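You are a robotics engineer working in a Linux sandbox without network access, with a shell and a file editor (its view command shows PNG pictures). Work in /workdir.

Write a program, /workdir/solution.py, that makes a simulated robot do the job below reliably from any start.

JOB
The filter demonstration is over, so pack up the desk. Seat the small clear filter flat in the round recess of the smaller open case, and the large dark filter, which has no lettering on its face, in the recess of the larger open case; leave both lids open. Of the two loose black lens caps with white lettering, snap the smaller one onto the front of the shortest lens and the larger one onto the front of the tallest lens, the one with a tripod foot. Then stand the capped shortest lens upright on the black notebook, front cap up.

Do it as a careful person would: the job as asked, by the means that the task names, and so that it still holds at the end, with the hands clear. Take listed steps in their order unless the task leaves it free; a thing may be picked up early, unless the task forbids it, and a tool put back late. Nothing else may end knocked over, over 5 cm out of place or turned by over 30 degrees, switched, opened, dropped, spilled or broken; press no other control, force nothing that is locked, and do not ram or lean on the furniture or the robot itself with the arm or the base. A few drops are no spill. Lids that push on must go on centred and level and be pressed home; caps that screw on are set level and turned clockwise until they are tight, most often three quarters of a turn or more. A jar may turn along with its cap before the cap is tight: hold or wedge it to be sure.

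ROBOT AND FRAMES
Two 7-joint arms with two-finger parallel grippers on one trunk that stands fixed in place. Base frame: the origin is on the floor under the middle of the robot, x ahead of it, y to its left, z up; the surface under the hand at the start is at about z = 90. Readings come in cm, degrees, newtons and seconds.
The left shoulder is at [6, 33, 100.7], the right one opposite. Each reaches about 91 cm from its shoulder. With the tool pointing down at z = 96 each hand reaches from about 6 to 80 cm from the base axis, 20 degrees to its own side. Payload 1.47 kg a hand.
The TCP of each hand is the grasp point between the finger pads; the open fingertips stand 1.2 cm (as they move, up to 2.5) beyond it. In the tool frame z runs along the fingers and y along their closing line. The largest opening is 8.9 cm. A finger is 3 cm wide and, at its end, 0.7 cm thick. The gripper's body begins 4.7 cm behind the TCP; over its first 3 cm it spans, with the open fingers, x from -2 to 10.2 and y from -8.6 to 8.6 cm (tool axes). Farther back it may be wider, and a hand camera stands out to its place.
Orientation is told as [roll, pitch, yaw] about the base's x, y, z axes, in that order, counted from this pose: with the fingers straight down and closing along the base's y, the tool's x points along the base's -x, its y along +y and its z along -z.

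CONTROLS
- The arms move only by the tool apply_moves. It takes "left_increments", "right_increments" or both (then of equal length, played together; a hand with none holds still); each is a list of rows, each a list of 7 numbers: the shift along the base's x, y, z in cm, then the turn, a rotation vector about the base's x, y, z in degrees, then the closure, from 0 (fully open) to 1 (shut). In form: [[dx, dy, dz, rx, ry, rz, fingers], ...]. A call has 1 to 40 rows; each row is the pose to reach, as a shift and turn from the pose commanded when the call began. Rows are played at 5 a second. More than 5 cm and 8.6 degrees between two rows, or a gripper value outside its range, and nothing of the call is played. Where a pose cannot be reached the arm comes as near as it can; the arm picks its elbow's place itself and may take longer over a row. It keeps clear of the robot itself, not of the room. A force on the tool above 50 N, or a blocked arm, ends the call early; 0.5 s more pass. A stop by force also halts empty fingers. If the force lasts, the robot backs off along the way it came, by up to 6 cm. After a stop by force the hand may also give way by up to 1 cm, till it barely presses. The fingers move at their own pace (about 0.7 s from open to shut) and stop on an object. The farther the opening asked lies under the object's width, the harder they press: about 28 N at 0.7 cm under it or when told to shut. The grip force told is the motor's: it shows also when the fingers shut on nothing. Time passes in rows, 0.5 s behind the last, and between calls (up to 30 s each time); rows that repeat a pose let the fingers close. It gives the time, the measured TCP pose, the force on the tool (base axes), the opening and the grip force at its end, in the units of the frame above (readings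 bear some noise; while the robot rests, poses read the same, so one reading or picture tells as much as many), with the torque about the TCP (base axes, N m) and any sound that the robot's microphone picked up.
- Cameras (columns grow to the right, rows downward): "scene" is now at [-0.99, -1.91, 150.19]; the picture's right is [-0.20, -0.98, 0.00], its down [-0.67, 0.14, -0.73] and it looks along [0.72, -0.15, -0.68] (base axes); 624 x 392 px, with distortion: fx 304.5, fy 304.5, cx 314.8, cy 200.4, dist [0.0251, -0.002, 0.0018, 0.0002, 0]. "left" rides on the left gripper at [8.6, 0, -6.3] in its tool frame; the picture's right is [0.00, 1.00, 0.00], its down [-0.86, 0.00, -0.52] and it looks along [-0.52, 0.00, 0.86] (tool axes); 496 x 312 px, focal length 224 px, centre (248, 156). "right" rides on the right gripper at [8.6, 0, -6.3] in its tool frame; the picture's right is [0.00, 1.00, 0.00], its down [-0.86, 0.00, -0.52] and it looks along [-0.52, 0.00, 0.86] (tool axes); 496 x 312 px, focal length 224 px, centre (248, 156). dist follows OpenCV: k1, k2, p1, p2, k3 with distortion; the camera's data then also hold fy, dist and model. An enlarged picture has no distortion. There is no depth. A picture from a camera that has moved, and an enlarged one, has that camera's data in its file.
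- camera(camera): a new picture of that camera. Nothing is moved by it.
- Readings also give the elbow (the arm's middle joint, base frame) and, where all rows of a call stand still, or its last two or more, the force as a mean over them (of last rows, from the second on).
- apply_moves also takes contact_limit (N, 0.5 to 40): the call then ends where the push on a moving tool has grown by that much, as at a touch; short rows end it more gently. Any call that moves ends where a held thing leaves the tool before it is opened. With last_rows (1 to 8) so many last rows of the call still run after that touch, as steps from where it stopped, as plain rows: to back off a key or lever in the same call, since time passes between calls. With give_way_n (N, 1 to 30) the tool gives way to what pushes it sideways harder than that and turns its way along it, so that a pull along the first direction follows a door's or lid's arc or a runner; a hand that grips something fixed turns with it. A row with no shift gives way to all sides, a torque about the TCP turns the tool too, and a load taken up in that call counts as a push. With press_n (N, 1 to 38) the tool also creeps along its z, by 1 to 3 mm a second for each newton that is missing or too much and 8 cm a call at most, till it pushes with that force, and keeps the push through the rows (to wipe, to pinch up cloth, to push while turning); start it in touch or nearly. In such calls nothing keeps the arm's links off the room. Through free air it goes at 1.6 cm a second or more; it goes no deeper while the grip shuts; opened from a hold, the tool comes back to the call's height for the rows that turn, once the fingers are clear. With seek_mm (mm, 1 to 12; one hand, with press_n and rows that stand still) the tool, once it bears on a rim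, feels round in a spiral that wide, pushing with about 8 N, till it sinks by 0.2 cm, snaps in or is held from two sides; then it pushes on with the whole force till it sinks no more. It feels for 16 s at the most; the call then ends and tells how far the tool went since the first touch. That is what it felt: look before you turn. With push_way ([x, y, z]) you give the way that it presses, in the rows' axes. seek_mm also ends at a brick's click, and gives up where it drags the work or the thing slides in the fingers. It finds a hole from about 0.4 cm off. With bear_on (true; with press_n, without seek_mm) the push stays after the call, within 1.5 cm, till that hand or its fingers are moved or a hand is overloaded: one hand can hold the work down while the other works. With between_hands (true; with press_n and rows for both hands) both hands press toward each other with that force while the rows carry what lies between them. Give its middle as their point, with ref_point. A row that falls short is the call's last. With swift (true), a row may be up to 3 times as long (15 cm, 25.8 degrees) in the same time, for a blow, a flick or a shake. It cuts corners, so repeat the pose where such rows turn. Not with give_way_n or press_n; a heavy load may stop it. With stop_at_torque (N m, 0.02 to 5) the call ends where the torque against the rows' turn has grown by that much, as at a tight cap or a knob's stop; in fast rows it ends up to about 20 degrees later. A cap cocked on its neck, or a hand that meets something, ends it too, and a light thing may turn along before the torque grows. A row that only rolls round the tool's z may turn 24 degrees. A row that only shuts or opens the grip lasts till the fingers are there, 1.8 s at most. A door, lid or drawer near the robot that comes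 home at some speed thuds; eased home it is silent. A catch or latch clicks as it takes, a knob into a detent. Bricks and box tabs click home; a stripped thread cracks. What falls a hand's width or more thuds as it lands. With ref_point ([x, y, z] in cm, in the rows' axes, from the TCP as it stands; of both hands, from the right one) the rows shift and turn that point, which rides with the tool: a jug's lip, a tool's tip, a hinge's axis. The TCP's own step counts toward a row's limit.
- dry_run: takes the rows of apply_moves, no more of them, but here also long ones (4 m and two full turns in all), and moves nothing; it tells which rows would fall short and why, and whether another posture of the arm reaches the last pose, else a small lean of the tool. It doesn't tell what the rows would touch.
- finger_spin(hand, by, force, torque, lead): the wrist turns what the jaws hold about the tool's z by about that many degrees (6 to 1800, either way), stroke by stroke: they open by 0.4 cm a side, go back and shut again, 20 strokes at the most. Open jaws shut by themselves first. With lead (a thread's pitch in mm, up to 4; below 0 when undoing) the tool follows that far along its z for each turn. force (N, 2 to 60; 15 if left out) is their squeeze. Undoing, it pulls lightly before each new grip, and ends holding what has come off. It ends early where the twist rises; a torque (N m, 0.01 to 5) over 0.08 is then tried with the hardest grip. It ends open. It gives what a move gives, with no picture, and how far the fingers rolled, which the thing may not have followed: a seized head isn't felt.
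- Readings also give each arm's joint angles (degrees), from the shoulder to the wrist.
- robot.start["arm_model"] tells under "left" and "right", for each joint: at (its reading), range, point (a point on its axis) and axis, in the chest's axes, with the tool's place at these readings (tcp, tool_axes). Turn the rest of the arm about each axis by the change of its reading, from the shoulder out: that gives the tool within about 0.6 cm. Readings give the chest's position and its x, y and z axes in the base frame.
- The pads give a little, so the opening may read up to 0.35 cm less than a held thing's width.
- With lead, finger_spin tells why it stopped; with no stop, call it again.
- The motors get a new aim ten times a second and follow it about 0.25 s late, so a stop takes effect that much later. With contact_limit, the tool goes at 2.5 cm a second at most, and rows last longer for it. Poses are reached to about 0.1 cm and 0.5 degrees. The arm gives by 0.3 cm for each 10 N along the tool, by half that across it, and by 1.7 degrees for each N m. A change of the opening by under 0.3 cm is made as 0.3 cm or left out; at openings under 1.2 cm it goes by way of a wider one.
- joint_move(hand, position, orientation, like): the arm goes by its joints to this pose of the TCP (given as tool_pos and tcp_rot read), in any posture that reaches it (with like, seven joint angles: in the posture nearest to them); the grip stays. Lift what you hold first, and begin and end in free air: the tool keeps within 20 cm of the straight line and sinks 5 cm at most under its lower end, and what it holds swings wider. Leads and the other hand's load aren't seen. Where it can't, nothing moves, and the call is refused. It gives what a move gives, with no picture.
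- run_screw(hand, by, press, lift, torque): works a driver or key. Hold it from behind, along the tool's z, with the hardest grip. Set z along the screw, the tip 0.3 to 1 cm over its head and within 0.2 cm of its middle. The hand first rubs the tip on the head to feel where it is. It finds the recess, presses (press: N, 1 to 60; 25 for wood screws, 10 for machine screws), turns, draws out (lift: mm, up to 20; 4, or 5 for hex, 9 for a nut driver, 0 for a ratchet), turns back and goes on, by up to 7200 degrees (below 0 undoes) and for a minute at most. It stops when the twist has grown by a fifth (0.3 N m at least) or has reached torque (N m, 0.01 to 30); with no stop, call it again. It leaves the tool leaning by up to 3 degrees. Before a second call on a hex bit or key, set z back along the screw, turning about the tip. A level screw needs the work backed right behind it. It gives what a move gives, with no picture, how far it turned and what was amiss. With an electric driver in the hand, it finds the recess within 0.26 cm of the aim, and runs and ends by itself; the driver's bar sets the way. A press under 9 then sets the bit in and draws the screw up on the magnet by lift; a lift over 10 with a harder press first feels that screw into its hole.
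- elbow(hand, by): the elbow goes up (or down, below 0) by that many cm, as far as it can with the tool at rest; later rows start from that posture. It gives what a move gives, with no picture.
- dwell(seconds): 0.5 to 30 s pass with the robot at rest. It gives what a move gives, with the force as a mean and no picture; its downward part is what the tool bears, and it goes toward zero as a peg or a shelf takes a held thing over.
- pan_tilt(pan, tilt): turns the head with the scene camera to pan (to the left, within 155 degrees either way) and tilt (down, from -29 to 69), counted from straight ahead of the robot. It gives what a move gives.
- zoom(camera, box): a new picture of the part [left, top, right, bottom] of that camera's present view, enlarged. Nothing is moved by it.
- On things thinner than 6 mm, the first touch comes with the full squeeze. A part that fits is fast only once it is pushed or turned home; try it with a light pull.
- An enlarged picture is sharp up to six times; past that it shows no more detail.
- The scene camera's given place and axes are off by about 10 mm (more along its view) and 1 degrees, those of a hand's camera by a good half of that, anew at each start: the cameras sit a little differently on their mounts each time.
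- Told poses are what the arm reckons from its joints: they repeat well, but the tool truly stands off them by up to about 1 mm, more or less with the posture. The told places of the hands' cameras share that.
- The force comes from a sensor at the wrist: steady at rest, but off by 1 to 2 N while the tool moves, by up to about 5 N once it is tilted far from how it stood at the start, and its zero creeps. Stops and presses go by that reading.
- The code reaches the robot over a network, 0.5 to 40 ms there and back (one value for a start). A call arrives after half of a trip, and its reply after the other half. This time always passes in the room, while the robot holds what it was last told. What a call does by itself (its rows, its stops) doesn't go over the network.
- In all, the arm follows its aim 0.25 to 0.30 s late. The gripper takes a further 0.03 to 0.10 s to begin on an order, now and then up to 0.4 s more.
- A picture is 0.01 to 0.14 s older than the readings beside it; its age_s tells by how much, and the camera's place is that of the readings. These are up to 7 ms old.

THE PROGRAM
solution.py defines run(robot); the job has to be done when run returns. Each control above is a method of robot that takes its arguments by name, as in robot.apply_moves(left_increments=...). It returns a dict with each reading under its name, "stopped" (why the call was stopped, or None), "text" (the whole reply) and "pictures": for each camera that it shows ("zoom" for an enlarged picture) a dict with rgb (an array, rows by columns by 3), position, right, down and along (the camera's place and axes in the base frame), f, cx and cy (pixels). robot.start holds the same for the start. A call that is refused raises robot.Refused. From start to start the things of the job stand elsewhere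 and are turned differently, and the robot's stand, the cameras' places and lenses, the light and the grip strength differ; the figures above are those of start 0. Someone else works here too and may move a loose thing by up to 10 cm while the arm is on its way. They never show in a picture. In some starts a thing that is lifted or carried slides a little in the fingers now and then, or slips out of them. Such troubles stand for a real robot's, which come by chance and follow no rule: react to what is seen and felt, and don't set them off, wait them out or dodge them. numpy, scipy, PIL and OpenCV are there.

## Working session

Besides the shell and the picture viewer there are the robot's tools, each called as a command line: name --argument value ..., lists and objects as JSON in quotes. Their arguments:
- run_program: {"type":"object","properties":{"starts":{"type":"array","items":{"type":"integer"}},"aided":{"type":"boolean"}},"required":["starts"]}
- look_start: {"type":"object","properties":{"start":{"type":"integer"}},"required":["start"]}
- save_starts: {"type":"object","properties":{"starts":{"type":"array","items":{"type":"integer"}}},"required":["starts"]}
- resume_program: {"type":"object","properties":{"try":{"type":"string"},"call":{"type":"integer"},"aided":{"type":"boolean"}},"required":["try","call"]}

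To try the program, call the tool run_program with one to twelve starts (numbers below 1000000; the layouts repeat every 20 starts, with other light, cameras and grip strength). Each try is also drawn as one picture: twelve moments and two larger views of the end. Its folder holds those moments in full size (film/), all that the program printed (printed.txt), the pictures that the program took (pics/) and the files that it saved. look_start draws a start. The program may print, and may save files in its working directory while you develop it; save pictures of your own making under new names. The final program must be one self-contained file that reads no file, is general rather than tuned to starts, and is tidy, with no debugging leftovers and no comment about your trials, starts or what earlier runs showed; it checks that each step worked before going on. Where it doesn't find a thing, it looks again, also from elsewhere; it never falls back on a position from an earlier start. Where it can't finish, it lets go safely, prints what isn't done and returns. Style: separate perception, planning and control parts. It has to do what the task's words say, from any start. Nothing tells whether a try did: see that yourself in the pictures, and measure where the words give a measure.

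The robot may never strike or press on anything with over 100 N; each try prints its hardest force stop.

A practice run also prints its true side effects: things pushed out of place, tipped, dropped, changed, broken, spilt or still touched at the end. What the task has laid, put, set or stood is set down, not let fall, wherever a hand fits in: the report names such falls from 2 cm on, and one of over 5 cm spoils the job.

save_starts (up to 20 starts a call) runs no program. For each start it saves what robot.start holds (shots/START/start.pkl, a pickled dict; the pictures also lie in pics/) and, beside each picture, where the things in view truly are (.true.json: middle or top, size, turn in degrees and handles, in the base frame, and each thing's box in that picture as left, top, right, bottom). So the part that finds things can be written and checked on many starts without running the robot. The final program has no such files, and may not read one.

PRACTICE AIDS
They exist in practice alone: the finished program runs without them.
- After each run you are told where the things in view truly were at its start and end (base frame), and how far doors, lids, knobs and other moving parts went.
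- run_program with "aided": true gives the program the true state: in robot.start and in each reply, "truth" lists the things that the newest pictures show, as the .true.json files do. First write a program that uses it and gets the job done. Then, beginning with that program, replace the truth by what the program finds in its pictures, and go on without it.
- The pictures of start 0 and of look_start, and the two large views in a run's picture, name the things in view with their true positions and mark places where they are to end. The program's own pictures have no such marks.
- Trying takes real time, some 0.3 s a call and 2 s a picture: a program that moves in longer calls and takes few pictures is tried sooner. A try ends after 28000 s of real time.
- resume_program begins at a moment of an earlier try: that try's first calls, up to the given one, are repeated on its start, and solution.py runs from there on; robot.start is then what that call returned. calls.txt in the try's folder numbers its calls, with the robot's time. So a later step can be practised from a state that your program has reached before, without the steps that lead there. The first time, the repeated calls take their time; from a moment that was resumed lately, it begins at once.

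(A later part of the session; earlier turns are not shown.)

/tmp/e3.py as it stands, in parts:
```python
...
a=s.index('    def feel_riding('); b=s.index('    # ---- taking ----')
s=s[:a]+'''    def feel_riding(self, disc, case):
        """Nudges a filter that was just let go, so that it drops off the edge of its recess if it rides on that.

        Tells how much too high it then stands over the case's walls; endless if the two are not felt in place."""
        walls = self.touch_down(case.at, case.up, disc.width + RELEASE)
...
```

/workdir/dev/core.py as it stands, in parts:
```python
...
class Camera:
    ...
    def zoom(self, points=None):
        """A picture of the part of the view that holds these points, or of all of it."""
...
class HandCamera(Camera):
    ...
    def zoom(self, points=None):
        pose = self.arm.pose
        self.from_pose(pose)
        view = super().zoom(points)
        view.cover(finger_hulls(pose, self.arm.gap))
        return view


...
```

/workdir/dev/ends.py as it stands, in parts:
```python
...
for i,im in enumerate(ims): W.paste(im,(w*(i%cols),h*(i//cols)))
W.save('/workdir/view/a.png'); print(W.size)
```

```bash
cd /workdir; cat src/f_job.py
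```

```text
# ======================================================================================
# The job
# ======================================================================================

class Job:
    ATTEMPTS = 16
    LOOKOUTS = ((-35, 45), (5, 45), (45, 45), (70, 30), (-10, 30), (-60, 33))
    LEANS, STEEP_LEANS = (0, 8, 14), (22, 30, 38)

    def __init__(self, robot):
        self.link, self.desk = Link(robot), (desk := Desk())
        self.filters = [(desk["clear filter"], desk["small case"]), (desk["dark filter"], desk["large case"])]
        self.caps = [(desk["small cap"], desk["short lens"]), (desk["large cap"], desk["tall lens"])]
        self.head = Camera(self.link, "scene")
        self.hands = [Hand(self.link, side, self.desk) for side in ("left", "right")]
        self.failures, self.bad_seats, self.ways_tried, self.troubled, self.reasons = 0, 0, [], False, {}

    # ---- finding and measuring ----

    def use(self, hand):
        """Only one hand works at a time; the other waits at its side."""
        for other in self.hands:
            if other is not hand:
                other.park()
        return hand

    def hands_for(self, thing):
        return sorted(self.hands, key=lambda h: h.planner.distance(thing.at) + 5 * h.parked + 12 * (not h.calibrated))

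    def look_with_head(self):
        self.use(None)
        view = self.head.zoom()
        for hand in self.hands:
            arm = hand.arm
            column = [(*(arm.kinematics.shoulder - drop * UP), 8.5) for drop in (0, 8, 16, 24)]
            view.cover(ball_hulls(np.vstack([arm.kinematics.link_balls(arm.joints),
                                             hand_balls(arm.pose, arm.gap)[::3], column])))
        self.desk.take_in(view, 3.5)

    def survey(self, *wanted):
        """Looks where missing things last were, then with the head, then with each hand from several places."""
        def missing():
            return [thing.name for thing in wanted if not thing.found]

        for thing in wanted:
            if thing.lost:
                self.use(self.hands_for(thing)[0]).overview(thing.at)
        if missing():
            self.look_with_head()
        for hand, (outward, farthest) in product(self.hands, self.LOOKOUTS):
            if missing():
                self.use(hand).overview(hand.direction(outward + (0, 14, -14)[self.failures % 3]), farthest)
        if missing():
            raise Trouble("not found: " + ", ".join(missing()))

    def ready(self, hand):
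        """Puts a hand to work once the lenses in its way are known.

        Its camera is calibrated the first time, and again when its pictures keep disagreeing with one another."""
        def effort(thing):
            distance = hand.planner.distance(thing.at)
            return abs(distance - 42) + 2 * max(distance - 62, 0) + 12 * hand.targets.count(thing)

        self.survey(self.desk["tall lens"], self.desk["short lens"])
        self.use(hand)
        low = [t for t in self.desk.standing() if t.shape.height < 1 and t.found and not self.desk.filled(t)]
        if low and (not hand.calibrated or hand.misfits >= 1):
            target = min(low, key=lambda t: effort(t) + {"large case": 0, "small case": 8}.get(t.name, 25))
            level = min(low, key=lambda t: effort(t) + 30 * (t.kind != "cap"))
            hand.overview(target.at)
            if not self.desk.felt:
                self.desk.set_height(hand.feel_desk(target.at))
            hand.calibrate(target, level)
        if not hand.calibrated:
            raise Trouble("there is nothing to calibrate a camera on")
        return hand

    def measure(self, thing):
        self.survey(thing)
        first, second = self.hands_for(thing)
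        hand = self.ready(second if self.failures % 3 == 2 and second.planner.distance(thing.at) < 68 else first)
        hand.overview(thing.at)
        if thing.kind != "book":
            thing.lost = thing.fallen and thing not in self.desk.seen
            hand.measure(thing)
        note("yaw", thing, thing.yaw, level=1)

    # ---- making ready ----

    def get_bearings(self):
        desk = self.desk
        things = [thing for thing in desk.things if thing.name not in ("spare lens", "clear filter")]
        self.survey(*things)
        for hand in self.hands:
            if any(hand is min(self.hands, key=lambda h: h.planner.distance(thing.at)) for thing in things):
                self.ready(hand)
        self.measure(desk["tall lens"])
        self.find_foot(desk["tall lens"])

    def find_foot(self, lens):
        """From above, a lens hides its tripod foot; it is looked at from all round till that has shown plainly."""
        hand = self.ready(self.hands_for(lens)[0])
        outward = bearing(lens.at - hand.arm.kinematics.shoulder)
        for turn in (180, 0, 130, -130, 50, -50):
            if lens.foot_votes.max() < 1.5 * FOOT_KNOWN:
                hand.overview(lens.at + 13 * heading(outward + turn))

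    def take(self, thing, stations, leans=LEANS):
        """Picks a thing up with the hand that has the best station, upright if it can; None if there is none.

        A way that has failed three times in this step, and not by chance, makes room for another."""
        for patience, size in product((3, np.inf), leans):
            options = [(station.merit - 0.3 * hand.parked - (not hand.calibrated), hand, station)
                       for hand, lean in product(self.hands, {-size, size})
                       if self.ways_tried.count((hand, lean)) < patience and (station := stations(hand.planner, lean))]
            if options:
                _, hand, station = max(options, key=lambda option: option[0])
                self.ways_tried.append((hand, station.grip.lean))
                note("plan", thing.name, hand.side, station, level=1)
                self.ready(hand).pick(thing, station)
                return hand
        return None

    def take_anyhow(self, thing):
        for graze in (0.0, 0.7):
            if hand := self.take(thing, lambda planner, lean: planner.pick_station(thing, lean, graze=graze),
                                 self.LEANS + self.STEEP_LEANS):
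                return hand
        raise Trouble(f"neither hand can take the {thing.name}")

    def turn_over(self, cap):
        """Passes a cap from one hand to the other, which lays it down the other way up."""
        meeting = np.array([42.0, 0.0, self.desk.height + 36])
        self.look_with_head()
        giver, near = self.take_anyhow(cap), (meeting + cap.at) / 2
        taker = next(hand for hand in self.hands if hand is not giver)
        taker.take_over(giver, meeting)
        giver.turn_upright()
        taker.turn_upright()
        self.use(taker).put_down(near)

    def lay_flat(self, thing):
        """Measures a thing; one that lies face down or loose on something else is first laid on the bare desk."""
        for base in landing_places(self.desk, thing) if thing.fallen else ():
            hand = self.use(self.hands_for(base)[0])
            hand.overview(base.at)
            if hand.take_off(thing, base):
                if thing.host:
                    return
                hand.put_down(thing.at)
                break
        self.measure(thing)
        if thing.face_down:
            self.turn_over(thing)
            self.measure(thing)
        elif not self.desk.lies_flat(thing):
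            self.take_anyhow(thing).put_down(thing.at)
            self.measure(thing)
        thing.fell_from = None

    def free_cases(self):
        """Slides empty cases a little where they lie on one another or leave the hand no room.

        The upper one goes first, since the lower one would carry it along."""
        pairs, planners = [pair for pair in self.filters if not pair[0].host], [hand.planner for hand in self.hands]
        for _ in range(5):
            for _, case in pairs:
                case.doubt = max(case.doubt, 1.0)
                self.measure(case)
                if case.home is None or case.strayed > MOST_SLIDE + 2:
                    case.home = case.at
            slides = [(gain + 10 * case.at[2], case, shift) for disc, case in pairs
                      for gain, shift in helpful_slides(self.desk, planners, case, disc)[:6]]
            for _, case, shift in sorted(slides, key=lambda slide: -slide[0]):
                options = [(hand, station) for hand in self.hands
                           if (station := hand.planner.slide_station(case, shift))]
                if options:
                    hand, station = max(options, key=lambda option: option[1].merit - abs(option[1].grip.lean) / 15)
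                    note("slide", case, shift.round(1), case.strayed, hand.side, station)
                    self.ready(hand).slide(case, station, shift)
                    break
            else:
                return

    # ---- the steps ----

    def fetch(self, thing, host):
        """Brings a thing down onto its host; gives the hand that holds it there."""
        if self.failures and host.kind == "case":
            self.free_cases()
        self.measure(host)
        self.lay_flat(thing)
        hand = self.take(thing, lambda planner, lean: planner.transfer(thing, host, lean))
        if not hand:
            way = flat(host.at - thing.at)
            self.take_anyhow(thing).put_down(thing.at + min(15, norm(way)) * unit(way))
            raise Trouble(f"neither hand could take the {thing.name} straight to the {host.name}")
        hand.lower_onto(host, hand.carry_to(host))
        return hand

    def put(self, thing, host):
        """Sets a thing on its host and finishes it there; where that fails, it counts as fallen."""
        if thing.fallen:
            self.lay_flat(thing)
        if thing.host is host:
            return
        hand = self.fetch(thing, host)
        hand.let_go(host)
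        try:
            {"case": self.check_seat, "lens": self.snap_on, "book": self.check_stand}[host.kind](hand, thing, host)
        except Trouble:
            if not thing.held:
                self.desk.lose(thing, thing.at)
            raise
        hand.draw_back()

    def check_seat(self, hand, disc, case):
        if hand.feel_riding(disc, case) > 0.06 + 0.02 * self.bad_seats:
            self.bad_seats += 1
            hand.take_back(disc)
            raise Trouble(f"the {disc.name} did not lie flat in its recess")

    def snap_on(self, hand, cap, lens):
        if not hand.snap(cap, lens):
            hand.take_back(cap)
        if hand.held:
            raise Trouble(f"the {cap.name} did not snap on")

    def check_stand(self, hand, lens, book):
        hand.draw_back()
        met = hand.feel_height(flat(lens.at) + (book.top[2] + lens.shape.height + CAP_HEIGHT) * UP, UP, TOUCH_GAP)
        note("lens top", met)
        if met is None or not -0.25 < met < 0.5:
            raise Trouble(f"the {lens.name} does not stand capped on the {book.name}")

    def attempt(self, step, *things):
        """Repeats a step till it works; after any trouble the hands are freed and things are looked at anew."""
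        self.failures, self.bad_seats, self.ways_tried = 0, 0, []
        while self.failures < self.ATTEMPTS:
            ways_before = list(self.ways_tried)
            try:
                for hand in self.hands if self.troubled else ():
                    hand.come_free()
                self.troubled = False
                step(*things)
                return
            except Trouble as trouble:
                note("TROUBLE", trouble, level=1)
                self.reasons[things[0] if things else None] = trouble
                self.failures, self.troubled = self.failures + 1, True
                if isinstance(trouble, (Slipped, Moved)):
                    self.ways_tried = ways_before

    def do(self):
        desk, last = self.desk, (self.desk["short lens"], self.desk["notebook"])
        self.attempt(self.get_bearings)
        for name in ("large cap", "small cap", "dark filter"):
            self.attempt(self.lay_flat, desk[name])
        self.attempt(self.free_cases)
        for pair in self.filters + self.caps:
            self.attempt(self.put, *pair)
        if desk["small cap"].host:
            self.attempt(self.put, *last)
        self.attempt(self.use, None)
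        for thing, host in self.filters + self.caps + [last]:
            if thing.host is not host:
                print(f"Not done: putting the {thing.name} on the {host.name}; {self.reasons.get(thing, 'not begun')}.")


def run(robot):
    Job(robot).do()
```

```bash
cd /workdir; cat src/e_hand.py
```

```text
# ======================================================================================
# Control: what a hand can do
# ======================================================================================

class Hand:
    """One arm with its camera, and the skills that the job is made of.

    The arms' readings differ a little: the offset is how much higher than its known height this hand felt the desk."""

    def __init__(self, link, side, desk):
        self.link, self.side, self.desk, self.arm = link, side, desk, Arm(link, side)
        self.camera = HandCamera(link, self.arm)
        self.planner = Planner(self.arm.kinematics, desk, self.camera.from_pose)
        self.held, self.grip, self.offset, self.calibrated, self.parked = None, None, 0.0, False, False
        self.tries_to_put_down, self.misfits, self.targets = 0, 0, []

    # ---- travelling ----

    @property
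    def load(self):
        return self.grip.balls(self.held.shape) if self.held else ()

    @property
    def high(self):
        return self.arm.aim.at[2] > self.desk.height + 31.5

    def travel(self, goal):
        """Goes to a pose if there is a clear way; tells whether there was."""
        arm = self.arm
        waypoints = self.planner.route(arm.joints, arm.aim, goal, arm.gap, self.load)
        note("go", self.side, [(*w.at.round(1), round(w.yaw)) for w in waypoints or ()], level=2)
        if waypoints:
            arm.move(*waypoints, rest=1)
        return bool(waypoints)

    def swing(self, pose):
        """Goes from one high pose to another and ends with the elbow up; a wide swing is made in two."""
        arm, self.parked = self.arm, False
        here, there = (unit(flat(at - arm.kinematics.shoulder)) for at in (arm.aim.at, pose.at))
        if here @ there < 0.2:
            self.swing(self.planner.high_pose(arm.kinematics.shoulder + 42 * unit(here + there)))
        posture = arm.kinematics.elbow_up(pose)
        if not (posture is not None and arm.swing(pose, posture) or self.travel(pose)):
            raise Blocked(f"the {self.side} hand finds no clear way")

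    def visit(self, poses, tries=6):
        """Goes to the first of some poses to which there is a clear way."""
        for goal in islice(poses, tries):
            if self.high and not self.held and (self.parked or goal.at[2] < self.arm.aim.at[2] - 3):
                self.swing(replace(self.planner.high_pose(goal.at, 33.0), yaw=goal.yaw))
            if self.travel(goal):
                return
        raise Blocked(f"the {self.side} hand finds no clear way")

    def go(self, pose):
        self.visit([pose])

    def draw_back(self, height=HOVER):
        self.arm.move(self.arm.aim.raised(0.8), step=0.4)
        self.arm.move(self.arm.aim.raised(height - 0.8), step=2.0)

    def rise(self):
        if not self.high:
            here = self.arm.aim
            self.visit(replace(self.planner.high_pose(here.at + shift, 33.0), yaw=here.yaw)
                       for shift in np.vstack([np.zeros(3), 15 * heading_ring(5)]))

    def direction(self, outward):
        """A far place at an angle from straight ahead, counted towards this arm's side."""
        shoulder = self.arm.kinematics.shoulder
        return shoulder + 60 * heading(outward * np.sign(shoulder[1]))

    def park(self):
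        if not self.parked:
            self.rise()
            self.swing(self.planner.high_pose(self.direction(85), 36.0, farthest=30.0))
            self.parked = True

    # ---- looking ----

    def picture(self, points=None):
        view = self.camera.zoom(points)
        if self.held:
            view.cover(self.held.shape.hulls(*self.grip.thing_at(self.arm.pose), 0.4))
        return view

    def look_around(self):
        self.desk.take_in(self.picture(), 0.8 if self.calibrated else 1.5)

    def overview(self, at, farthest=45.0):
        self.rise()
        self.arm.set_fingers(FULL_GAP)
        self.swing(self.planner.high_pose(at, lean=25.0, farthest=farthest))
        self.look_around()

    def look_from(self, thing, yaw, **options):
        self.visit(self.planner.viewpoints(thing, yaw, self.arm.gap, self.load, **options))

    def close_up(self, thing):
        view = self.picture(np.vstack(thing.shape.circles(thing.at, thing.up, 1.2 + thing.doubt)))
        for other in self.desk.present(thing):
            if other.kind in ("lens", "book"):
                view.cover(other.hulls(0.3))
        return view

    def find_again(self, thing):
        """Looks for a thing that is not where it was, from here and from higher up."""
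        note("lost", thing)
        thing.doubt = max(thing.doubt, 1.5)
        for turn in (None, 0, 120, -120):
            if turn is not None:
                self.look_from(thing, self.arm.kinematics.plain_yaw(thing.at) + turn, heights=(25, 17, 11), margin=4.0)
            self.look_around()
            if thing in self.desk.seen:
                return
        thing.lost = True
        raise Trouble(f"the {thing.name} is not in sight")

    def measure(self, thing):
        """Fixes a round thing's pose from close up."""
        spin = self.arm.aim.yaw - self.arm.kinematics.plain_yaw(thing.at)
        views = self.views_all_round(thing, (60, -60) if spin > 0 else (-60, 60), ((9, 12, 17, 25, 6),))
        if not self.desk.fix_pose(thing, views):
            thing.doubt = 1.5
            self.misfits += 0 if thing.fallen else {"lens": 1.0, "case": 0.25}.get(thing.kind, 0.5)
            raise Trouble(f"the {thing.name} could not be measured")
        self.misfits = 0

    def confirm(self, thing):
        """A last look before the hand comes down on a thing."""
        if not self.desk.fix_place(thing, self.close_up(thing)):
            self.find_again(thing)
            raise Moved(f"the {thing.name} has been moved")

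    def views_all_round(self, thing, spins, heights):
        """Close pictures of a thing from several sides; it is looked for anew if it moves meanwhile."""
        for _ in range(3):
            views, plain = [], self.arm.kinematics.plain_yaw(thing.at)
            for spin, choices in product(spins, heights):
                self.look_from(thing, plain + spin, heights=choices)
                views.append(self.close_up(thing))
                if not self.desk.recognise(thing, views[-1], settle=self.calibrated):
                    break
            else:
                return views
            self.find_again(thing)
        raise Trouble(f"the {thing.name} does not stay in sight")

    def calibrate(self, target, level):
        """Finds how the camera sits on its mount, from a sharp target and, if that is tilted, a level thing."""
        self.calibrated, self.misfits, self.targets = False, 0, self.targets + [target]
        views = self.views_all_round(target, (-120, 0, 120), ((15, 19, 25), (7, 10, 13)))
        done = self.desk.fix_mount(target, views, self.camera.mount)
        if done and tilt_of(target.up) > 1.0:
            views = self.views_all_round(level, (60, -60), ((10, 14, 18),))
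            done = self.desk.fix_mount_height(level, views, self.camera.mount)
        if not done:
            raise Trouble(f"the {self.side} camera could not be calibrated")
        self.calibrated = True

    # ---- feeling ----

    def feel(self, pose, above, below, sideways=0.1):
        """How far above a pose the tool meets something, or None."""
        self.arm.move(pose.raised(above), step=2.0)
        self.arm.settle(pose.raised(above), sideways, 0.1)
        met = self.arm.touch(pose.raised(-below))
        self.check_grip()
        return float((self.arm.pose.at - pose.at) @ UP / pose.up[2]) if met else None

    def feel_desk(self, near):
        """Finds the desk's height with the fingertips, on two bare spots that agree."""
        grip, tried, heights = Grip.planned(TOUCH_GAP, 0.0), [], []
        for _ in range(4):
            for station in islice(self.planner.bare_stations(grip, TOUCH_GAP, near, 2.8, shun=tried), 1):
                tried.append(Obstacle(station.pose.at, 0.0, 8.0))
                self.go(station.pose.raised(HOVER + 2))
                self.arm.set_fingers(TOUCH_GAP)
                met = self.feel(station.pose, HOVER, 3.0)
                self.draw_back(HOVER + 1)
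                self.arm.set_fingers(FULL_GAP)
                heights += [] if met is None else [self.desk.height + met]
                note("desk felt", station.pose.at.round(), met)
            for low, high in zip(sorted(heights), sorted(heights)[1:]):
                if high - low < 0.25:
                    return (low + high) / 2
        raise Trouble("the fingers did not find the desk")

    def touch_down(self, at, up, gap):
        """How far above a place the fingertips meet something when they are so far apart, or None."""
        at = at + self.offset * UP
        pose = Grip.planned(gap, 0.0, self.grip.lean).tool_pose(at, up, self.arm.aim.yaw)
        self.arm.move(pose.raised(1.5), step=0.5)
        self.arm.set_fingers(gap)
        met = self.feel(pose, 1.3, 0.4)
        note("touch down", met, float(((fingertips(self.arm.pose, self.arm.gap) - at) @ up).min()), self.arm.gap - gap, level=1)
        return None if met is None else float(((fingertips(self.arm.pose, self.arm.gap) - at) @ up).min())

    def feel_height(self, at, up, gap):
        met = self.touch_down(at, up, gap)
        self.arm.move(self.arm.aim.raised(1.5), step=0.5)
        return met

    def feel_riding(self, disc, case):
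        """Nudges a filter that was just let go, so that it drops off the edge of its recess if it rides on that.

        Tells how much too high it then stands over the case's walls; endless if the two are not felt in place."""
        walls = self.touch_down(case.at, case.up, disc.width + RELEASE)
        beside, middle = walls is not None and abs(walls - CASE_WALL) < 0.3, self.arm.aim.raised(0.1)
        if beside:
            self.arm.move(*(middle.shifted(way * middle.axes[:, 1]) for way in (0, 0.45, -0.45, 0)), step=0.1, rest=1)
        self.arm.move(middle.raised(1.4), step=0.5)
        ring = self.feel_height(case.at, case.up, disc.width - 0.9) if beside else None
        note("probe", disc.name, walls, ring, ring and ring - walls - disc.shape.height + CASE_WALL)
        if ring is None:
            return np.inf
        disc.at, disc.up = case.at + min(ring - disc.shape.height, walls - CASE_WALL) * case.up, case.up
        riding = ring - disc.shape.height - max(walls - CASE_WALL, 0.0)
        return riding if riding > -0.2 else np.inf

    # ---- taking ----

    def straddle(self, thing, pose, grip):
        """Brings the open fingers down beside a thing; tells by how much it lies higher than thought.

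        The fingertips reach farther as they close.  Where they cannot feel the desk, they go deeper after a miss."""
        clear = thing.shape.height + CAP_HEIGHT + 0.2 - grip.tips
        self.arm.set_fingers(open_gap(thing))
        self.go(pose.raised(max(HOVER, clear + 1)))
        farther = tip_reach(thing.width) - tip_reach(self.arm.gap)
        if thing.kind != "lens" and self.desk.lies_flat(thing):
            to_desk = grip.tips + farther
            met = self.feel(pose.raised(-to_desk), clear + to_desk, 0.4)
            note("desk touch", met, level=1)
            if met is not None and abs(met) < 0.4:
                self.offset = met
                return met
        else:
            deeper = 0.1 + 0.2 * min(thing.misses, 3)
            met = self.feel(pose.raised(self.offset), clear, deeper + farther)
            note("beside", met, farther, deeper, level=1)
            if met is None or met < 0.12:
                return self.offset + (-deeper if met is None else float(np.clip(met + farther, -deeper, 0.12)))
        raise Trouble(f"the fingers did not get down beside the {thing.name}")

    def check_grip(self):
        if self.held and abs(self.arm.gap - self.held.width) > 0.45:
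            raise Slipped(f"the {self.held.name} has slipped")

    def close_on(self, thing, grip):
        arm = self.arm
        arm.set_fingers(thing.width - 0.9)
        note("gripped", thing.name, self.side, arm.gap, arm.read("gripper_force"))
        if not -0.45 < arm.gap - thing.width < 0.2:
            thing.misses += 1
            arm.set_fingers(open_gap(thing))
            raise Missed(f"the fingers missed the {thing.name}")
        self.held, thing.held, thing.lost, thing.host, thing.misses = thing, True, False, None, 0
        self.grip, self.tries_to_put_down = grip.taken(arm.pose, thing.at, thing.up), 0

    def lift(self):
        self.draw_back()
        self.check_grip()

    def pick(self, thing, station):
        self.arm.set_fingers(FULL_GAP)
        self.look_from(thing, station.pose.yaw)
        self.confirm(thing)
        pose = station.grip.tool_pose(thing.at, thing.up, station.pose.yaw)
        met = self.straddle(thing, pose, station.grip)
        thing.at = thing.at + met * UP
        self.arm.move(pose.raised(met), step=1.0)
        self.arm.settle(pose.raised(met), 0.1, 0.03)
        self.close_on(thing, station.grip)
        self.lift()

    def holds_fast(self, unloaded):
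        """Tries the cap in the fingers with a light pull; a lens that comes along is set down again."""
        seat = self.arm.aim
        self.link.heard()
        self.arm.move(seat.raised(0.5), step=0.1)
        weight = self.arm.weigh() - unloaded
        note("light pull", weight, self.link.sounds)
        if weight < 1.6:
            return False
        self.arm.move(seat, step=0.1)
        return "pop" not in self.link.heard()

    def reach_down(self, thing, base, grip, yaw, above):
        """Takes a thing off a base; the fingers stop where they meet that.  A cap that is fast on a lens stays."""
        thing.at = thing.at + self.offset * UP
        pose, unloaded = grip.tool_pose(thing.at, thing.up, yaw), self.arm.weigh()
        if self.feel(pose, above, 0.0) is None:
            self.arm.settle(pose, 0.1, 0.03)
        self.close_on(thing, grip)
        if base.kind == "lens" and self.holds_fast(unloaded):
            self.let_go(base)
            thing.fell_from = None
        self.lift()

    def take_back(self, thing):
        """Takes hold again of a thing that was just let go on its host."""
        self.arm.set_fingers(thing.width + RELEASE + 0.2)
        self.reach_down(thing, thing.host, planned_grip(thing, self.grip.lean), self.arm.aim.yaw, 1.3)

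    def find_on(self, thing, base):
        """Where a fallen thing lies on a dark base, or None.  On a lens or the notebook only lettering shows."""
        desk, seat = self.desk, seat_of(base)[0]
        disc, lift = (desk["small cap"], thing.shape.height - CAP_SKIRT) if thing.kind == "lens" else (thing, 0.0)
        seat = seat + sum(other.shape.height for other in desk.things if other.host is base) * UP
        guess, views = replace(disc, at=seat + lift * UP, up=UP), []
        within, plain = base.shape.radius + 2.5 * (base.kind == "case"), self.arm.kinematics.plain_yaw(seat)
        self.arm.set_fingers(FULL_GAP)
        for spin in (-60, 60):
            self.look_from(guess, plain + spin, heights=(9, 14, 20, 26), margin=within - 2)
            views.append(self.picture(np.vstack(disc.shape.circles(guess.at, UP, within))))
        at = darkened_place(views, guess, within, desk.present(thing)) if base.kind == "case" \
            else lettered_place(views, guess, within)
        note("on top", thing, base.name, at)
        return at - lift * UP if at is not None and obstacles_of(base)[0].plan_distance(at) < 1 else None

    def take_off(self, thing, base):
        """Takes a fallen thing off a dark base; tells whether it was there."""
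        try:
            at = self.find_on(thing, base)
        except Blocked:
            return False
        without = [thing, base] + [other for other in self.desk.things if other.host is base]
        grips = [Grip.planned(thing.width, TIP_HEIGHT[thing.kind], lean) for lean in (0, -8, 8) if at is not None]
        stations = (self.planner.station(grip, at, UP, FULL_GAP, without, self.arm.aim.yaw) for grip in grips)
        if not (station := next(filter(None, stations), None)):
            return False
        self.go(station.pose.raised(HOVER))
        thing.at, thing.up = at, UP
        try:
            self.reach_down(thing, base, station.grip, station.pose.yaw, 2.5)
        except Missed:
            note("missed on top", thing, base.name)
            self.desk.lose(thing, thing.fell_from)
            self.draw_back()
            return False
        return True

    def reach_across(self, grip, at, roll):
        """Brings a grip to a place between the arms, with the hand level."""
        *way, goal = self.planner.level_way(grip, at, roll)
        self.rise()
        self.go(way[0])
        self.arm.move(*way[1:], goal.raised(1.5))
        self.arm.move(goal, step=0.5)
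        self.arm.settle(goal, 0.06, 0.06)

    def turn_upright(self):
        """Backs a level hand away from the other one and points it down again."""
        aim = self.arm.aim
        if tilt_of(aim.up) > 45:
            at = aim.at + (14 - abs(aim.at[1])) * unit(flat(aim.up))
            self.arm.move(*(Pose(at, aim.yaw, unit(up)) for up in (aim.up, aim.up + UP, UP)))

    def take_over(self, giver, meeting):
        """Takes a cap from the other hand by its other side, with the fingers across that hand's."""
        cap = giver.held
        giver.reach_across(giver.grip, meeting, 0.0)
        at, up = giver.grip.thing_at(giver.arm.pose)
        at, grip = at + cap.shape.height * up, Grip.planned(cap.width, 0.2)
        self.arm.set_fingers(FULL_GAP)
        self.reach_across(grip, at, 90.0)
        self.arm.set_fingers(cap.width - 0.9)
        if not self.arm.gripping:
            self.arm.set_fingers(FULL_GAP)
            raise Trouble(f"the {self.side} hand missed the {cap.name}")
        giver.let_go()
        cap.turn_over()
        cap.at, cap.up = at, -up
        self.close_on(cap, grip)
        self.lift()

    # ---- putting ----

    def carry_to(self, host):
        """Takes the held thing to just above its host; gives the tool pose that would seat it."""
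        for _ in range(3):
            station = self.planner.put_station(self.held, self.grip, host, self.arm.aim.yaw)
            if not station:
                raise Trouble(f"there is no room to put the {self.held.name} on the {host.name}")
            measured_at = host.at
            try:
                if host.kind != "book":
                    self.look_from(host, station.pose.yaw, heights=(5.5, 8, 11, 17))
                    self.confirm(host)
            except Moved:
                self.measure(host)
                continue
            pose = station.pose.shifted(host.at - measured_at).raised(self.offset)
            self.go(pose.raised(HOVER))
            if host.kind == "book" and not self.desk.still_there(host, self.picture()):
                host.lost = True
                raise Trouble(f"the {host.name} has been moved")
            self.check_grip()
            note("true in hand", self.held, self.arm.pose, self.grip, level=1)
            return pose
        raise Trouble(f"the {host.name} does not stay in place")

    def lower_onto(self, host, pose):
        """Lowers the held thing onto the notebook, or till it is just above its seat."""
        if host.kind == "book":
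            met, highest = self.feel(pose, 1.5, 0.5), 1.2
        else:
            met, highest = self.feel(pose, 1.6, -0.65) or self.find_seat(pose, PLAY[host.kind]), 0.6
        if met is None or met > highest:
            raise Trouble(f"the {self.held.name} does not meet the {host.name} where it should")

    def find_seat(self, pose, play):
        """Touches down on rings of spots till some lie deeper than others, and goes to the middle of those."""
        touches = []
        for spots in (np.vstack([np.zeros(3), 1.15 * heading_ring(4)]), 2.4 * heading_ring(8), 4 * heading_ring(12)):
            for spot in play * spots @ about(UP, pose.yaw).T:
                met = self.feel(pose.shifted(spot), 0.6, 0.4, sideways=0.06)
                if met is None:
                    return None
                touches.append(flat(self.arm.pose.at - pose.raised(met).at) + met * UP)
                self.arm.move(pose.shifted(spot).raised(0.6), step=0.3)
            heights = np.array(touches)[:, 2]
            if np.ptp(heights) > 0.06:
                break
        deepest = np.array(touches)[heights < heights.min() + 0.035].mean(0)
        note("touches", self.held.name, np.round(touches, 2).tolist(), "->", deepest.round(2))
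        seat = pose.shifted(flat(deepest))
        self.arm.settle(seat.raised(0.6), 0.05, 0.1)
        self.arm.move(seat.raised(deepest[2] + 0.12), step=0.2)
        self.arm.settle(seat.raised(deepest[2] + 0.12), 0.025, 0.05)
        return deepest[2]

    def snap(self, cap, lens):
        """Presses on a cap that lies on a lens, harder and harder; tells whether it was heard to snap and felt to sink.

        The arm bends aside under load, so it is steered back over the lens, and the other way as it eases off."""
        cap.at, cap.up = flat(cap.at) + seat_of(lens)[0][2] * UP, UP
        met = self.touch_down(cap.top, UP, TOUCH_GAP)
        if met is None:
            raise Trouble(f"the {cap.name} is not on the {lens.name}")
        arm, axis, steered, sounds = self.arm, self.arm.pose.at, np.zeros(3), ""
        self.link.heard()
        for force in range(5, 33, 3):
            back = flat(axis - arm.pose.at)
            stopped = arm.press(force, back)
            steered, sounds = steered + back, sounds + self.link.heard()
            note("press", force, (arm.pose.at - axis).round(2), arm.read("force"), sounds, stopped, level=1)
            if stopped or "snap" in sounds:
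                break
        if not stopped:
            arm.press(force + 3)
        sunk = axis[2] - arm.pose.at[2]
        cap.at = cap.at + (met - sunk) * UP
        for lighter in np.linspace(force, 1, 4)[1:]:
            arm.press(float(lighter), -steered / 3)
        arm.move(arm.aim.raised(1.5), step=0.5)
        sounds += self.link.heard()
        note("pressed", cap, force, sounds, stopped, sunk, lens)
        return sounds.rfind("snap") > sounds.rfind("pop") and sunk > 0.03

    def let_go(self, host=None):
        """Opens the fingers a little."""
        thing, arm = self.held, self.arm
        thing.at, thing.up = self.grip.thing_at(arm.pose)
        self.held, thing.held, thing.doubt, thing.host = None, False, 0.3, host
        arm.set_fingers(thing.width + RELEASE)

    def put_down(self, near):
        """Sets the held thing on a bare spot of the desk, clear of where it came from and of the lenses."""
        thing = self.held
        shun = [Obstacle(thing.at, 0.0, thing.shape.radius + 2.5)]
        shun += [replace(obstacle, radius=obstacle.radius + 3.0) for obstacle in self.planner.tall()]
        stations = self.planner.bare_stations(self.grip, open_gap(thing), near, thing.shape.radius + 1.5,
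                                              self.arm.aim.yaw, 0.02 if thing.kind == "lens" else 0.003, shun)
        for station in islice(stations, 0, 40, 8):
            self.go(station.pose.raised(HOVER))
            met = self.feel(station.pose, HOVER, 1.0)
            if met is not None and met < 1.2 + 1.5 * (thing.kind == "lens"):
                self.let_go()
                thing.at, thing.up, thing.doubt = flat(thing.at) + self.desk.height * UP, UP, 0.8
                note("put down", thing, thing.at.round(1), met)
                self.draw_back()
                return
            self.arm.move(station.pose.raised(HOVER))
        raise Trouble(f"there is no place to set the {thing.name} down")

    def put_straight_down(self):
        """As a last resort, sets the held thing on whatever is below it."""
        thing = self.held
        self.arm.touch(self.arm.aim.at_height(self.desk.height), step=0.3)
        self.let_go()
        self.desk.lose(thing, thing.at)
        note("put straight down", thing)
        self.draw_back()

    def slide(self, case, station, shift):
        """Draws a case along the desk with the fingertips in its recess."""
        self.arm.set_fingers(FULL_GAP)
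        self.look_from(case, station.pose.yaw)
        self.confirm(case)
        pose = station.grip.tool_pose(case.at, UP, station.pose.yaw)
        self.arm.set_fingers(TOUCH_GAP)
        self.go(pose.raised(HOVER))
        if self.feel(pose, 1.5, 1.0) is None:
            raise Trouble(f"the fingers missed the {case.name}")
        case.at, case.doubt = case.at + shift, 1.0
        stopped = self.arm.press(4) or self.arm.press(4, shift)
        self.draw_back()
        if stopped:
            raise Trouble(f"the {case.name} would not slide: {stopped}")

    def come_free(self):
        """After trouble: lifts off, and sets down what is still in the fingers."""
        thing = self.held
        if thing:
            self.arm.set_fingers(self.arm.opening)
        if thing and not self.arm.gripping:
            self.desk.lose(thing, self.grip.thing_at(self.arm.pose)[0])
            self.held = None
            note("fell", thing, thing.at.round(1), self.arm.pose.at.round(1))
        self.turn_upright()
        below = [o.top for o in self.planner.tall() if o.plan_distance(self.arm.aim.at) < 2]
        lift = max(below, default=self.desk.height + 1.0) + HOVER + 1.5 - self.arm.aim.at[2]
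        if lift > 0.8:
            self.draw_back(min(lift, HOVER + 1))
        self.tries_to_put_down += 1
        if self.held and self.tries_to_put_down > 2:
            self.put_straight_down()
        elif self.held:
            self.put_down(thing.at)
```

```bash
cd /workdir; awk '$2>820 && $2<900' runs/073_start2013/calls.txt; ls runs/073_start2013/film; cat dev/trace_run.py
```

```text
530 821.4 s apply_moves
531 822.1 s apply_moves
532 823.3 s apply_moves
533 824.8 s apply_moves
534 826.1 s apply_moves
535 827.3 s apply_moves
536 828.2 s apply_moves
537 833.0 s apply_moves
538 834.1 s apply_moves
539 834.9 s apply_moves
540 839.4 s apply_moves
541 843.6 s apply_moves
542 844.9 s apply_moves
543 846.1 s apply_moves
544 847.0 s apply_moves
545 850.2 s apply_moves
546 851.3 s apply_moves
547 855.1 s joint_move
548 855.1 s zoom
549 857.5 s joint_move
550 860.5 s apply_moves
551 860.5 s zoom
552 865.1 s apply_moves
553 867.4 s apply_moves
554 867.4 s zoom
555 870.5 s apply_moves
556 871.4 s apply_moves
557 873.0 s joint_move
558 873.0 s zoom
559 877.0 s apply_moves
560 877.0 s zoom
561 881.6 s apply_moves
562 882.4 s apply_moves
563 882.4 s zoom
564 884.5 s apply_moves
565 885.4 s apply_moves
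566 887.4 s joint_move
567 887.4 s zoom
568 889.0 s joint_move
569 892.0 s apply_moves
570 892.0 s zoom
571 896.6 s apply_moves
572 898.9 s apply_moves
573 898.9 s zoom
00_0s.png
01_52s.png
02_90s.png
03_157s.png
04_251s.png
05_350s.png
06_541s.png
07_702s.png
08_865s.png
09_1066s.png
10_1249s.png
11_1519s.png
"""development runner: the program itself does not see the truth; the trace compares with it"""
import sys,time,pickle,traceback; sys.path.insert(0,'/workdir/dev')
import core
from core import *
from aid import Rec
TN={'notebook':'notebook','tall lens':'telephoto zoom lens','large case':'77mm polarizing filter case','small case':'58mm UV filter case','short lens':'standard prime lens','large cap':'telephoto zoom front cap','dark filter':'77mm polarizing filter','small cap':'standard prime front cap','clear filter':'58mm UV filter'}
MID={'clear filter':.335,'dark filter':.22,'small cap':.39,'large cap':.39,'short lens':3.55}
def traced(robot,main=None,LEVEL=-1):
    rec=Rec(robot); full=open('trace.txt','w')
    def tr(n):
        t=rec.T.get(TN.get(n)); return None if t is None else (np.array(t.get('top',t.get('centre')),float),t)
    def hook(*a,level=0):
        out=[]; thing=None
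        if a[0]=='true in hand':
            _,th,pose,g=a; t=tr(th.name); c=t[0].copy(); c[2]=(t[1]['foot_top_z'][0]+t[1]['foot_top_z'][1])/2 if 0 else c[2]
            a=('   true-grip',((c-(MID[th.name])*pose.axes@g.up-pose.at)@pose.axes-g.at).round(2),'tilt',t[1]['tilt'])
        for x in a:
            if isinstance(x,Thing):
                thing=x; out.append(x.name); rec.log[-1].setdefault('thing',x.name); t=tr(x.name)
                if t: out.append(f"[{t[0][0]} {t[0][1]} t{t[1].get('tilt')} z{t[1].get('foot_top_z',[0])[0]} y{t[1].get('yaw')}]")
            elif isinstance(x,Fit):
                t=tr(thing.name) if thing else None; e=x.at-(flat(t[0]) if t else 0)
                out.append(f'({e[0]:.2f},{e[1]:.2f},{e[2]:.2f} t{tilt_of(x.up):.1f} s{x.support:.2f} v{x.seen:.2f})')
            elif isinstance(x,Station): out.append(f'(merit {x.merit:.2f} yaw {x.pose.yaw:.0f} lean {tilt_of(x.pose.up):.0f})')
            elif isinstance(x,Hand): pass
            elif isinstance(x,(float,np.floating)): out.append(f'{x:.2f}')
            else: out.append(str(x).replace('np.float64',''))
        line=f"{rec.last.get('time_s',0):.0f}s #{len(rec.log)} "+' '.join(out); print(line,file=full,flush=True)
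        if level<=LEVEL: print(line[:150])
    ofit=core.fit; calls=[]
    def fit_(shape,views,at,up=UP,*a,**k):
        r=ofit(shape,views,at,up,*a,**k); return r
    oz=core.Camera.zoom
    def z(self,points=None):
        v=oz(self,points); rec.log[-1]['view']=v; rec.log[-1]['by']=[f.name for f in traceback.extract_stack()[-6:-1]]; return v
    core.Camera.zoom=z
    core.NOTE[0]=hook; t0=time.process_time()
    def full_run(r):
        J=core.Job(r); J.do(); J.head.zoom()
    try: (main or full_run)(rec)
    except Exception: print(traceback.format_exc()[-1500:])
    finally:
        print('cpu',round(time.process_time()-t0),'pics',len(rec.log))
        for l in rec.log:
            if 'view' in l: v=l.pop('view'); l['err']=v.mount.error; l['gains']=v.mount.gains; l['covered']=np.packbits(v.covered>0)
        rec.save()
        T=rec.T; o=[]
        for a,b in(('clear filter','small case'),('dark filter','large case'),('small cap','short lens'),('large cap','tall lens'),('short lens','notebook')):
            try: f,k=T[TN[a]],T[TN[b]]; o.append(f"{a}: {(np.array(f['centre'])-k['centre']).round(1)} t{f['tilt']}/{k['tilt']} z{f['foot_top_z']}")
            except Exception: o.append(a+' ?')
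        print('END',' | '.join(o),file=full,flush=True)
```

```bash
cd /workdir; ls runs/073_start2013/pics | grep -v json | awk 'NR>60 && NR<100' | tr '\n' ' '; cat dev/montage.py; cat dev/drops.py
```

```text
200_zoom.png 214_zoom.png 217_zoom.png 221_zoom.png 225_zoom.png 228_zoom.png 232_zoom.png 236_zoom.png 239_zoom.png 243_zoom.png 247_zoom.png 251_zoom.png 254_zoom.png 258_zoom.png 261_zoom.png 271_zoom.png 344_zoom.png 347_zoom.png 350_zoom.png 355_zoom.png 358_zoom.png 361_zoom.png 364_zoom.png 375_zoom.png 434_zoom.png 437_zoom.png 440_zoom.png 445_zoom.png 448_zoom.png 451_zoom.png 454_zoom.png 464_zoom.png 519_zoom.png 521_zoom.png 525_zoom.png 529_zoom.png 532_zoom.png 535_zoom.png 538_zoom.png import pickle, cv2, numpy as np, sys
def load(s): return pickle.load(open(f'/workdir/shots/{s}/start.pkl','rb'))
if __name__=='__main__':
    for g in range(4):
        ims=[]
        for s in range(g*6,min(20,g*6+6)):
            im=load(s)['pictures']['scene']['rgb'][:,:,::-1].copy()
            cv2.putText(im,str(s),(5,25),0,0.9,(0,0,255),2)
            ims.append(im)
        while len(ims)<6: ims.append(np.zeros_like(ims[0]))
        cv2.imwrite(f'/workdir/view/m{g}.png',np.vstack([np.hstack(ims[i:i+2]) for i in (0,2,4)]))
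    d=load(0)
    cv2.imwrite('/workdir/view/s0.png',cv2.resize(d['pictures']['scene']['rgb'][100:350,100:540,::-1],None,fx=3.2,fy=3.2,interpolation=cv2.INTER_CUBIC))
    cv2.imwrite('/workdir/view/r0.png',cv2.resize(d['pictures']['right']['rgb'][:,:,::-1],None,fx=3,fy=3,interpolation=cv2.INTER_CUBIC))
"""practice mains: a thing is let go on purpose, to try the recovery"""
from trace_run import *
PAIR={'large cap':'tall lens','small cap':'short lens','short lens':'notebook','clear filter':'small case','dark filter':'large case'}
def drop_main(cases):
    def main(robot):
        J=core.Job(robot); D=J.desk; J.attempt(J.get_bearings)
        for name,off,height in cases:
            thing,host=D[name],D[PAIR[name]]; step=J.put
            if off=='flip':
                J.measure(thing); J.attempt(J.turn_over,thing); thing.turn_over(); thing.fell_from=thing.at.copy()
                core.note('TEST flipped',thing)
            else:
                orig=core.Hand.lower_onto; todo=[1]
                def lower(self,host,pose,off=off,height=height,todo=todo):
                    if not todo: return orig(self,host,pose)
                    todo.pop(); self.go(pose.raised(height).shifted(np.array(off,float))); self.arm.set_fingers(FULL_GAP); self.link.call('dwell',seconds=1.5)
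                    core.note('TEST dropped',self.held); raise Trouble('test drop')
                core.Hand.lower_onto=lower
            J.attempt(step,thing,host)
            if off!='flip': core.Hand.lower_onto=orig
            core.note('TEST done',thing,thing.host is host)
        J.use(None); J.head.zoom()
    return main
def many_drops(cases):
    """cases: (name, host name to drop over or None, [(offset, height), ...])"""
    def main(robot):
        J=core.Job(robot); D=J.desk; J.ATTEMPTS=16; J.attempt(J.get_bearings)
        orig=core.Hand.lower_onto
        for name,over,drops in cases:
            thing,host=D[name],D[PAIR[name]]; step=J.put; todo=list(drops)
            def lower(self,host,pose,todo=todo,over=over):
                if not todo: return orig(self,host,pose)
                off,height=todo.pop(0)
                if over: pose=self.planner.put_station(self.held,self.grip,D[over],self.arm.aim.yaw).pose
                self.go(pose.raised(height).shifted(np.r_[off,0.0])); self.arm.set_fingers(FULL_GAP); self.link.call('dwell',seconds=1.5)
                core.note('TEST dropped',self.held); raise Trouble('test drop')
            core.Hand.lower_onto=lower
            J.attempt(step,thing,host)
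            core.note('TEST done',thing,thing.host is host)
        J.use(None); J.head.zoom()
    return main
```

View /workdir/runs/073_start2013/film/08_865s.png

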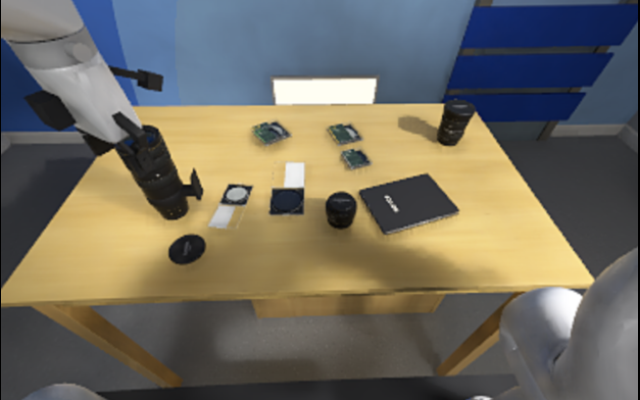

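```bash
cd /workdir; awk '$2>895 && $2<1075' runs/073_start2013/calls.txt | awk '{printf "%s:%s%s ", $1, $2, substr($4,1,1)}'; echo; python3 - <<'E'
import cv2,glob,os,numpy as np
fs=sorted((int(os.path.basename(f).split('_')[0]),f) for f in glob.glob('runs/073_start2013/pics/*zoom.png'))
fs=[(n,f) for n,f in fs if 536<=n<=720]
print([n for n,f in fs])
ims=[]
for n,f in fs[:42]:
    im=cv2.imread(f); h,w=im.shape[:2]; s=min(300/w,200/h); im=cv2.resize(im,None,fx=s,fy=s,interpolation=cv2.INTER_AREA)
    c=np.zeros((200,300,3),np.uint8); c[:im.shape[0],:im.shape[1]]=im; cv2.putText(c,str(n),(3,18),0,0.6,(0,0,255),2); ims.append(c)
while len(ims)%6: ims.append(np.zeros_like(ims[0]))
cv2.imwrite('view/a.png',np.vstack([np.hstack(ims[i:i+6]) for i in range(0,len(ims),6)]))
E
```

```text
571:896.6a 572:898.9a 573:898.9z 574:900.0a 575:904.6a 576:909.2a 577:910.5a 578:910.5z 579:911.5a 580:913.2a 581:914.1a 582:918.8a 583:919.5a 584:920.6a 585:921.6a 586:922.5a 587:923.2a 588:924.1a 589:927.3a 590:928.4a 591:931.7j 592:931.7z 593:932.8a 594:933.5j 595:933.5z 596:935.9j 597:938.9a 598:938.9z 599:943.5a 600:945.8a 601:945.8z 602:948.9a 603:949.8a 604:951.4j 605:951.4z 606:955.4a 607:955.4z 608:960.0a 609:960.8a 610:960.8z 611:962.9a 612:963.8a 613:965.8j 614:965.8z 615:967.4j 616:970.3a 617:970.3z 618:974.9a 619:977.3a 620:977.3z 621:978.4a 622:983.0a 623:987.5a 624:988.9a 625:988.9z 626:989.8a 627:991.8a 628:992.7a 629:997.2a 630:998.0a 631:999.6a 632:1000.5a 633:1001.5a 634:1004.4a 635:1005.3a 636:1007.4a 637:1008.6a 638:1012.2j 639:1012.2z 640:1013.2a 641:1017.2a 642:1017.2z 643:1021.8a 644:1022.5a 645:1022.5z 646:1023.5a 647:1025.4j 648:1025.4z 649:1027.8j 650:1029.5j 651:1029.5z 652:1030.7a 653:1033.4j 654:1035.2j 655:1035.2z 656:1036.2a 657:1037.7j 658:1037.7z 659:1039.2a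 660:1040.0j 661:1040.0z 662:1041.0a 663:1045.0a 664:1045.0z 665:1049.6a 666:1050.3a 667:1050.3z 668:1051.3a 669:1053.2j 670:1053.2z 671:1055.0j 672:1056.8j 673:1056.8z 674:1057.9a 675:1060.5j 676:1063.0j 677:1063.0z 678:1064.0a 679:1066.3j 680:1066.3z 681:1068.1a 682:1069.6j 683:1069.6z 684:1070.6a 685:1073.3j 686:1073.3z 
[538, 549, 569, 572, 575, 600, 603, 607, 611, 613, 616, 620, 623, 626, 631, 646, 649, 652, 655, 659, 661, 665, 669, 672, 675, 680, 695, 698, 701, 704, 707, 711, 714, 717, 720]
```

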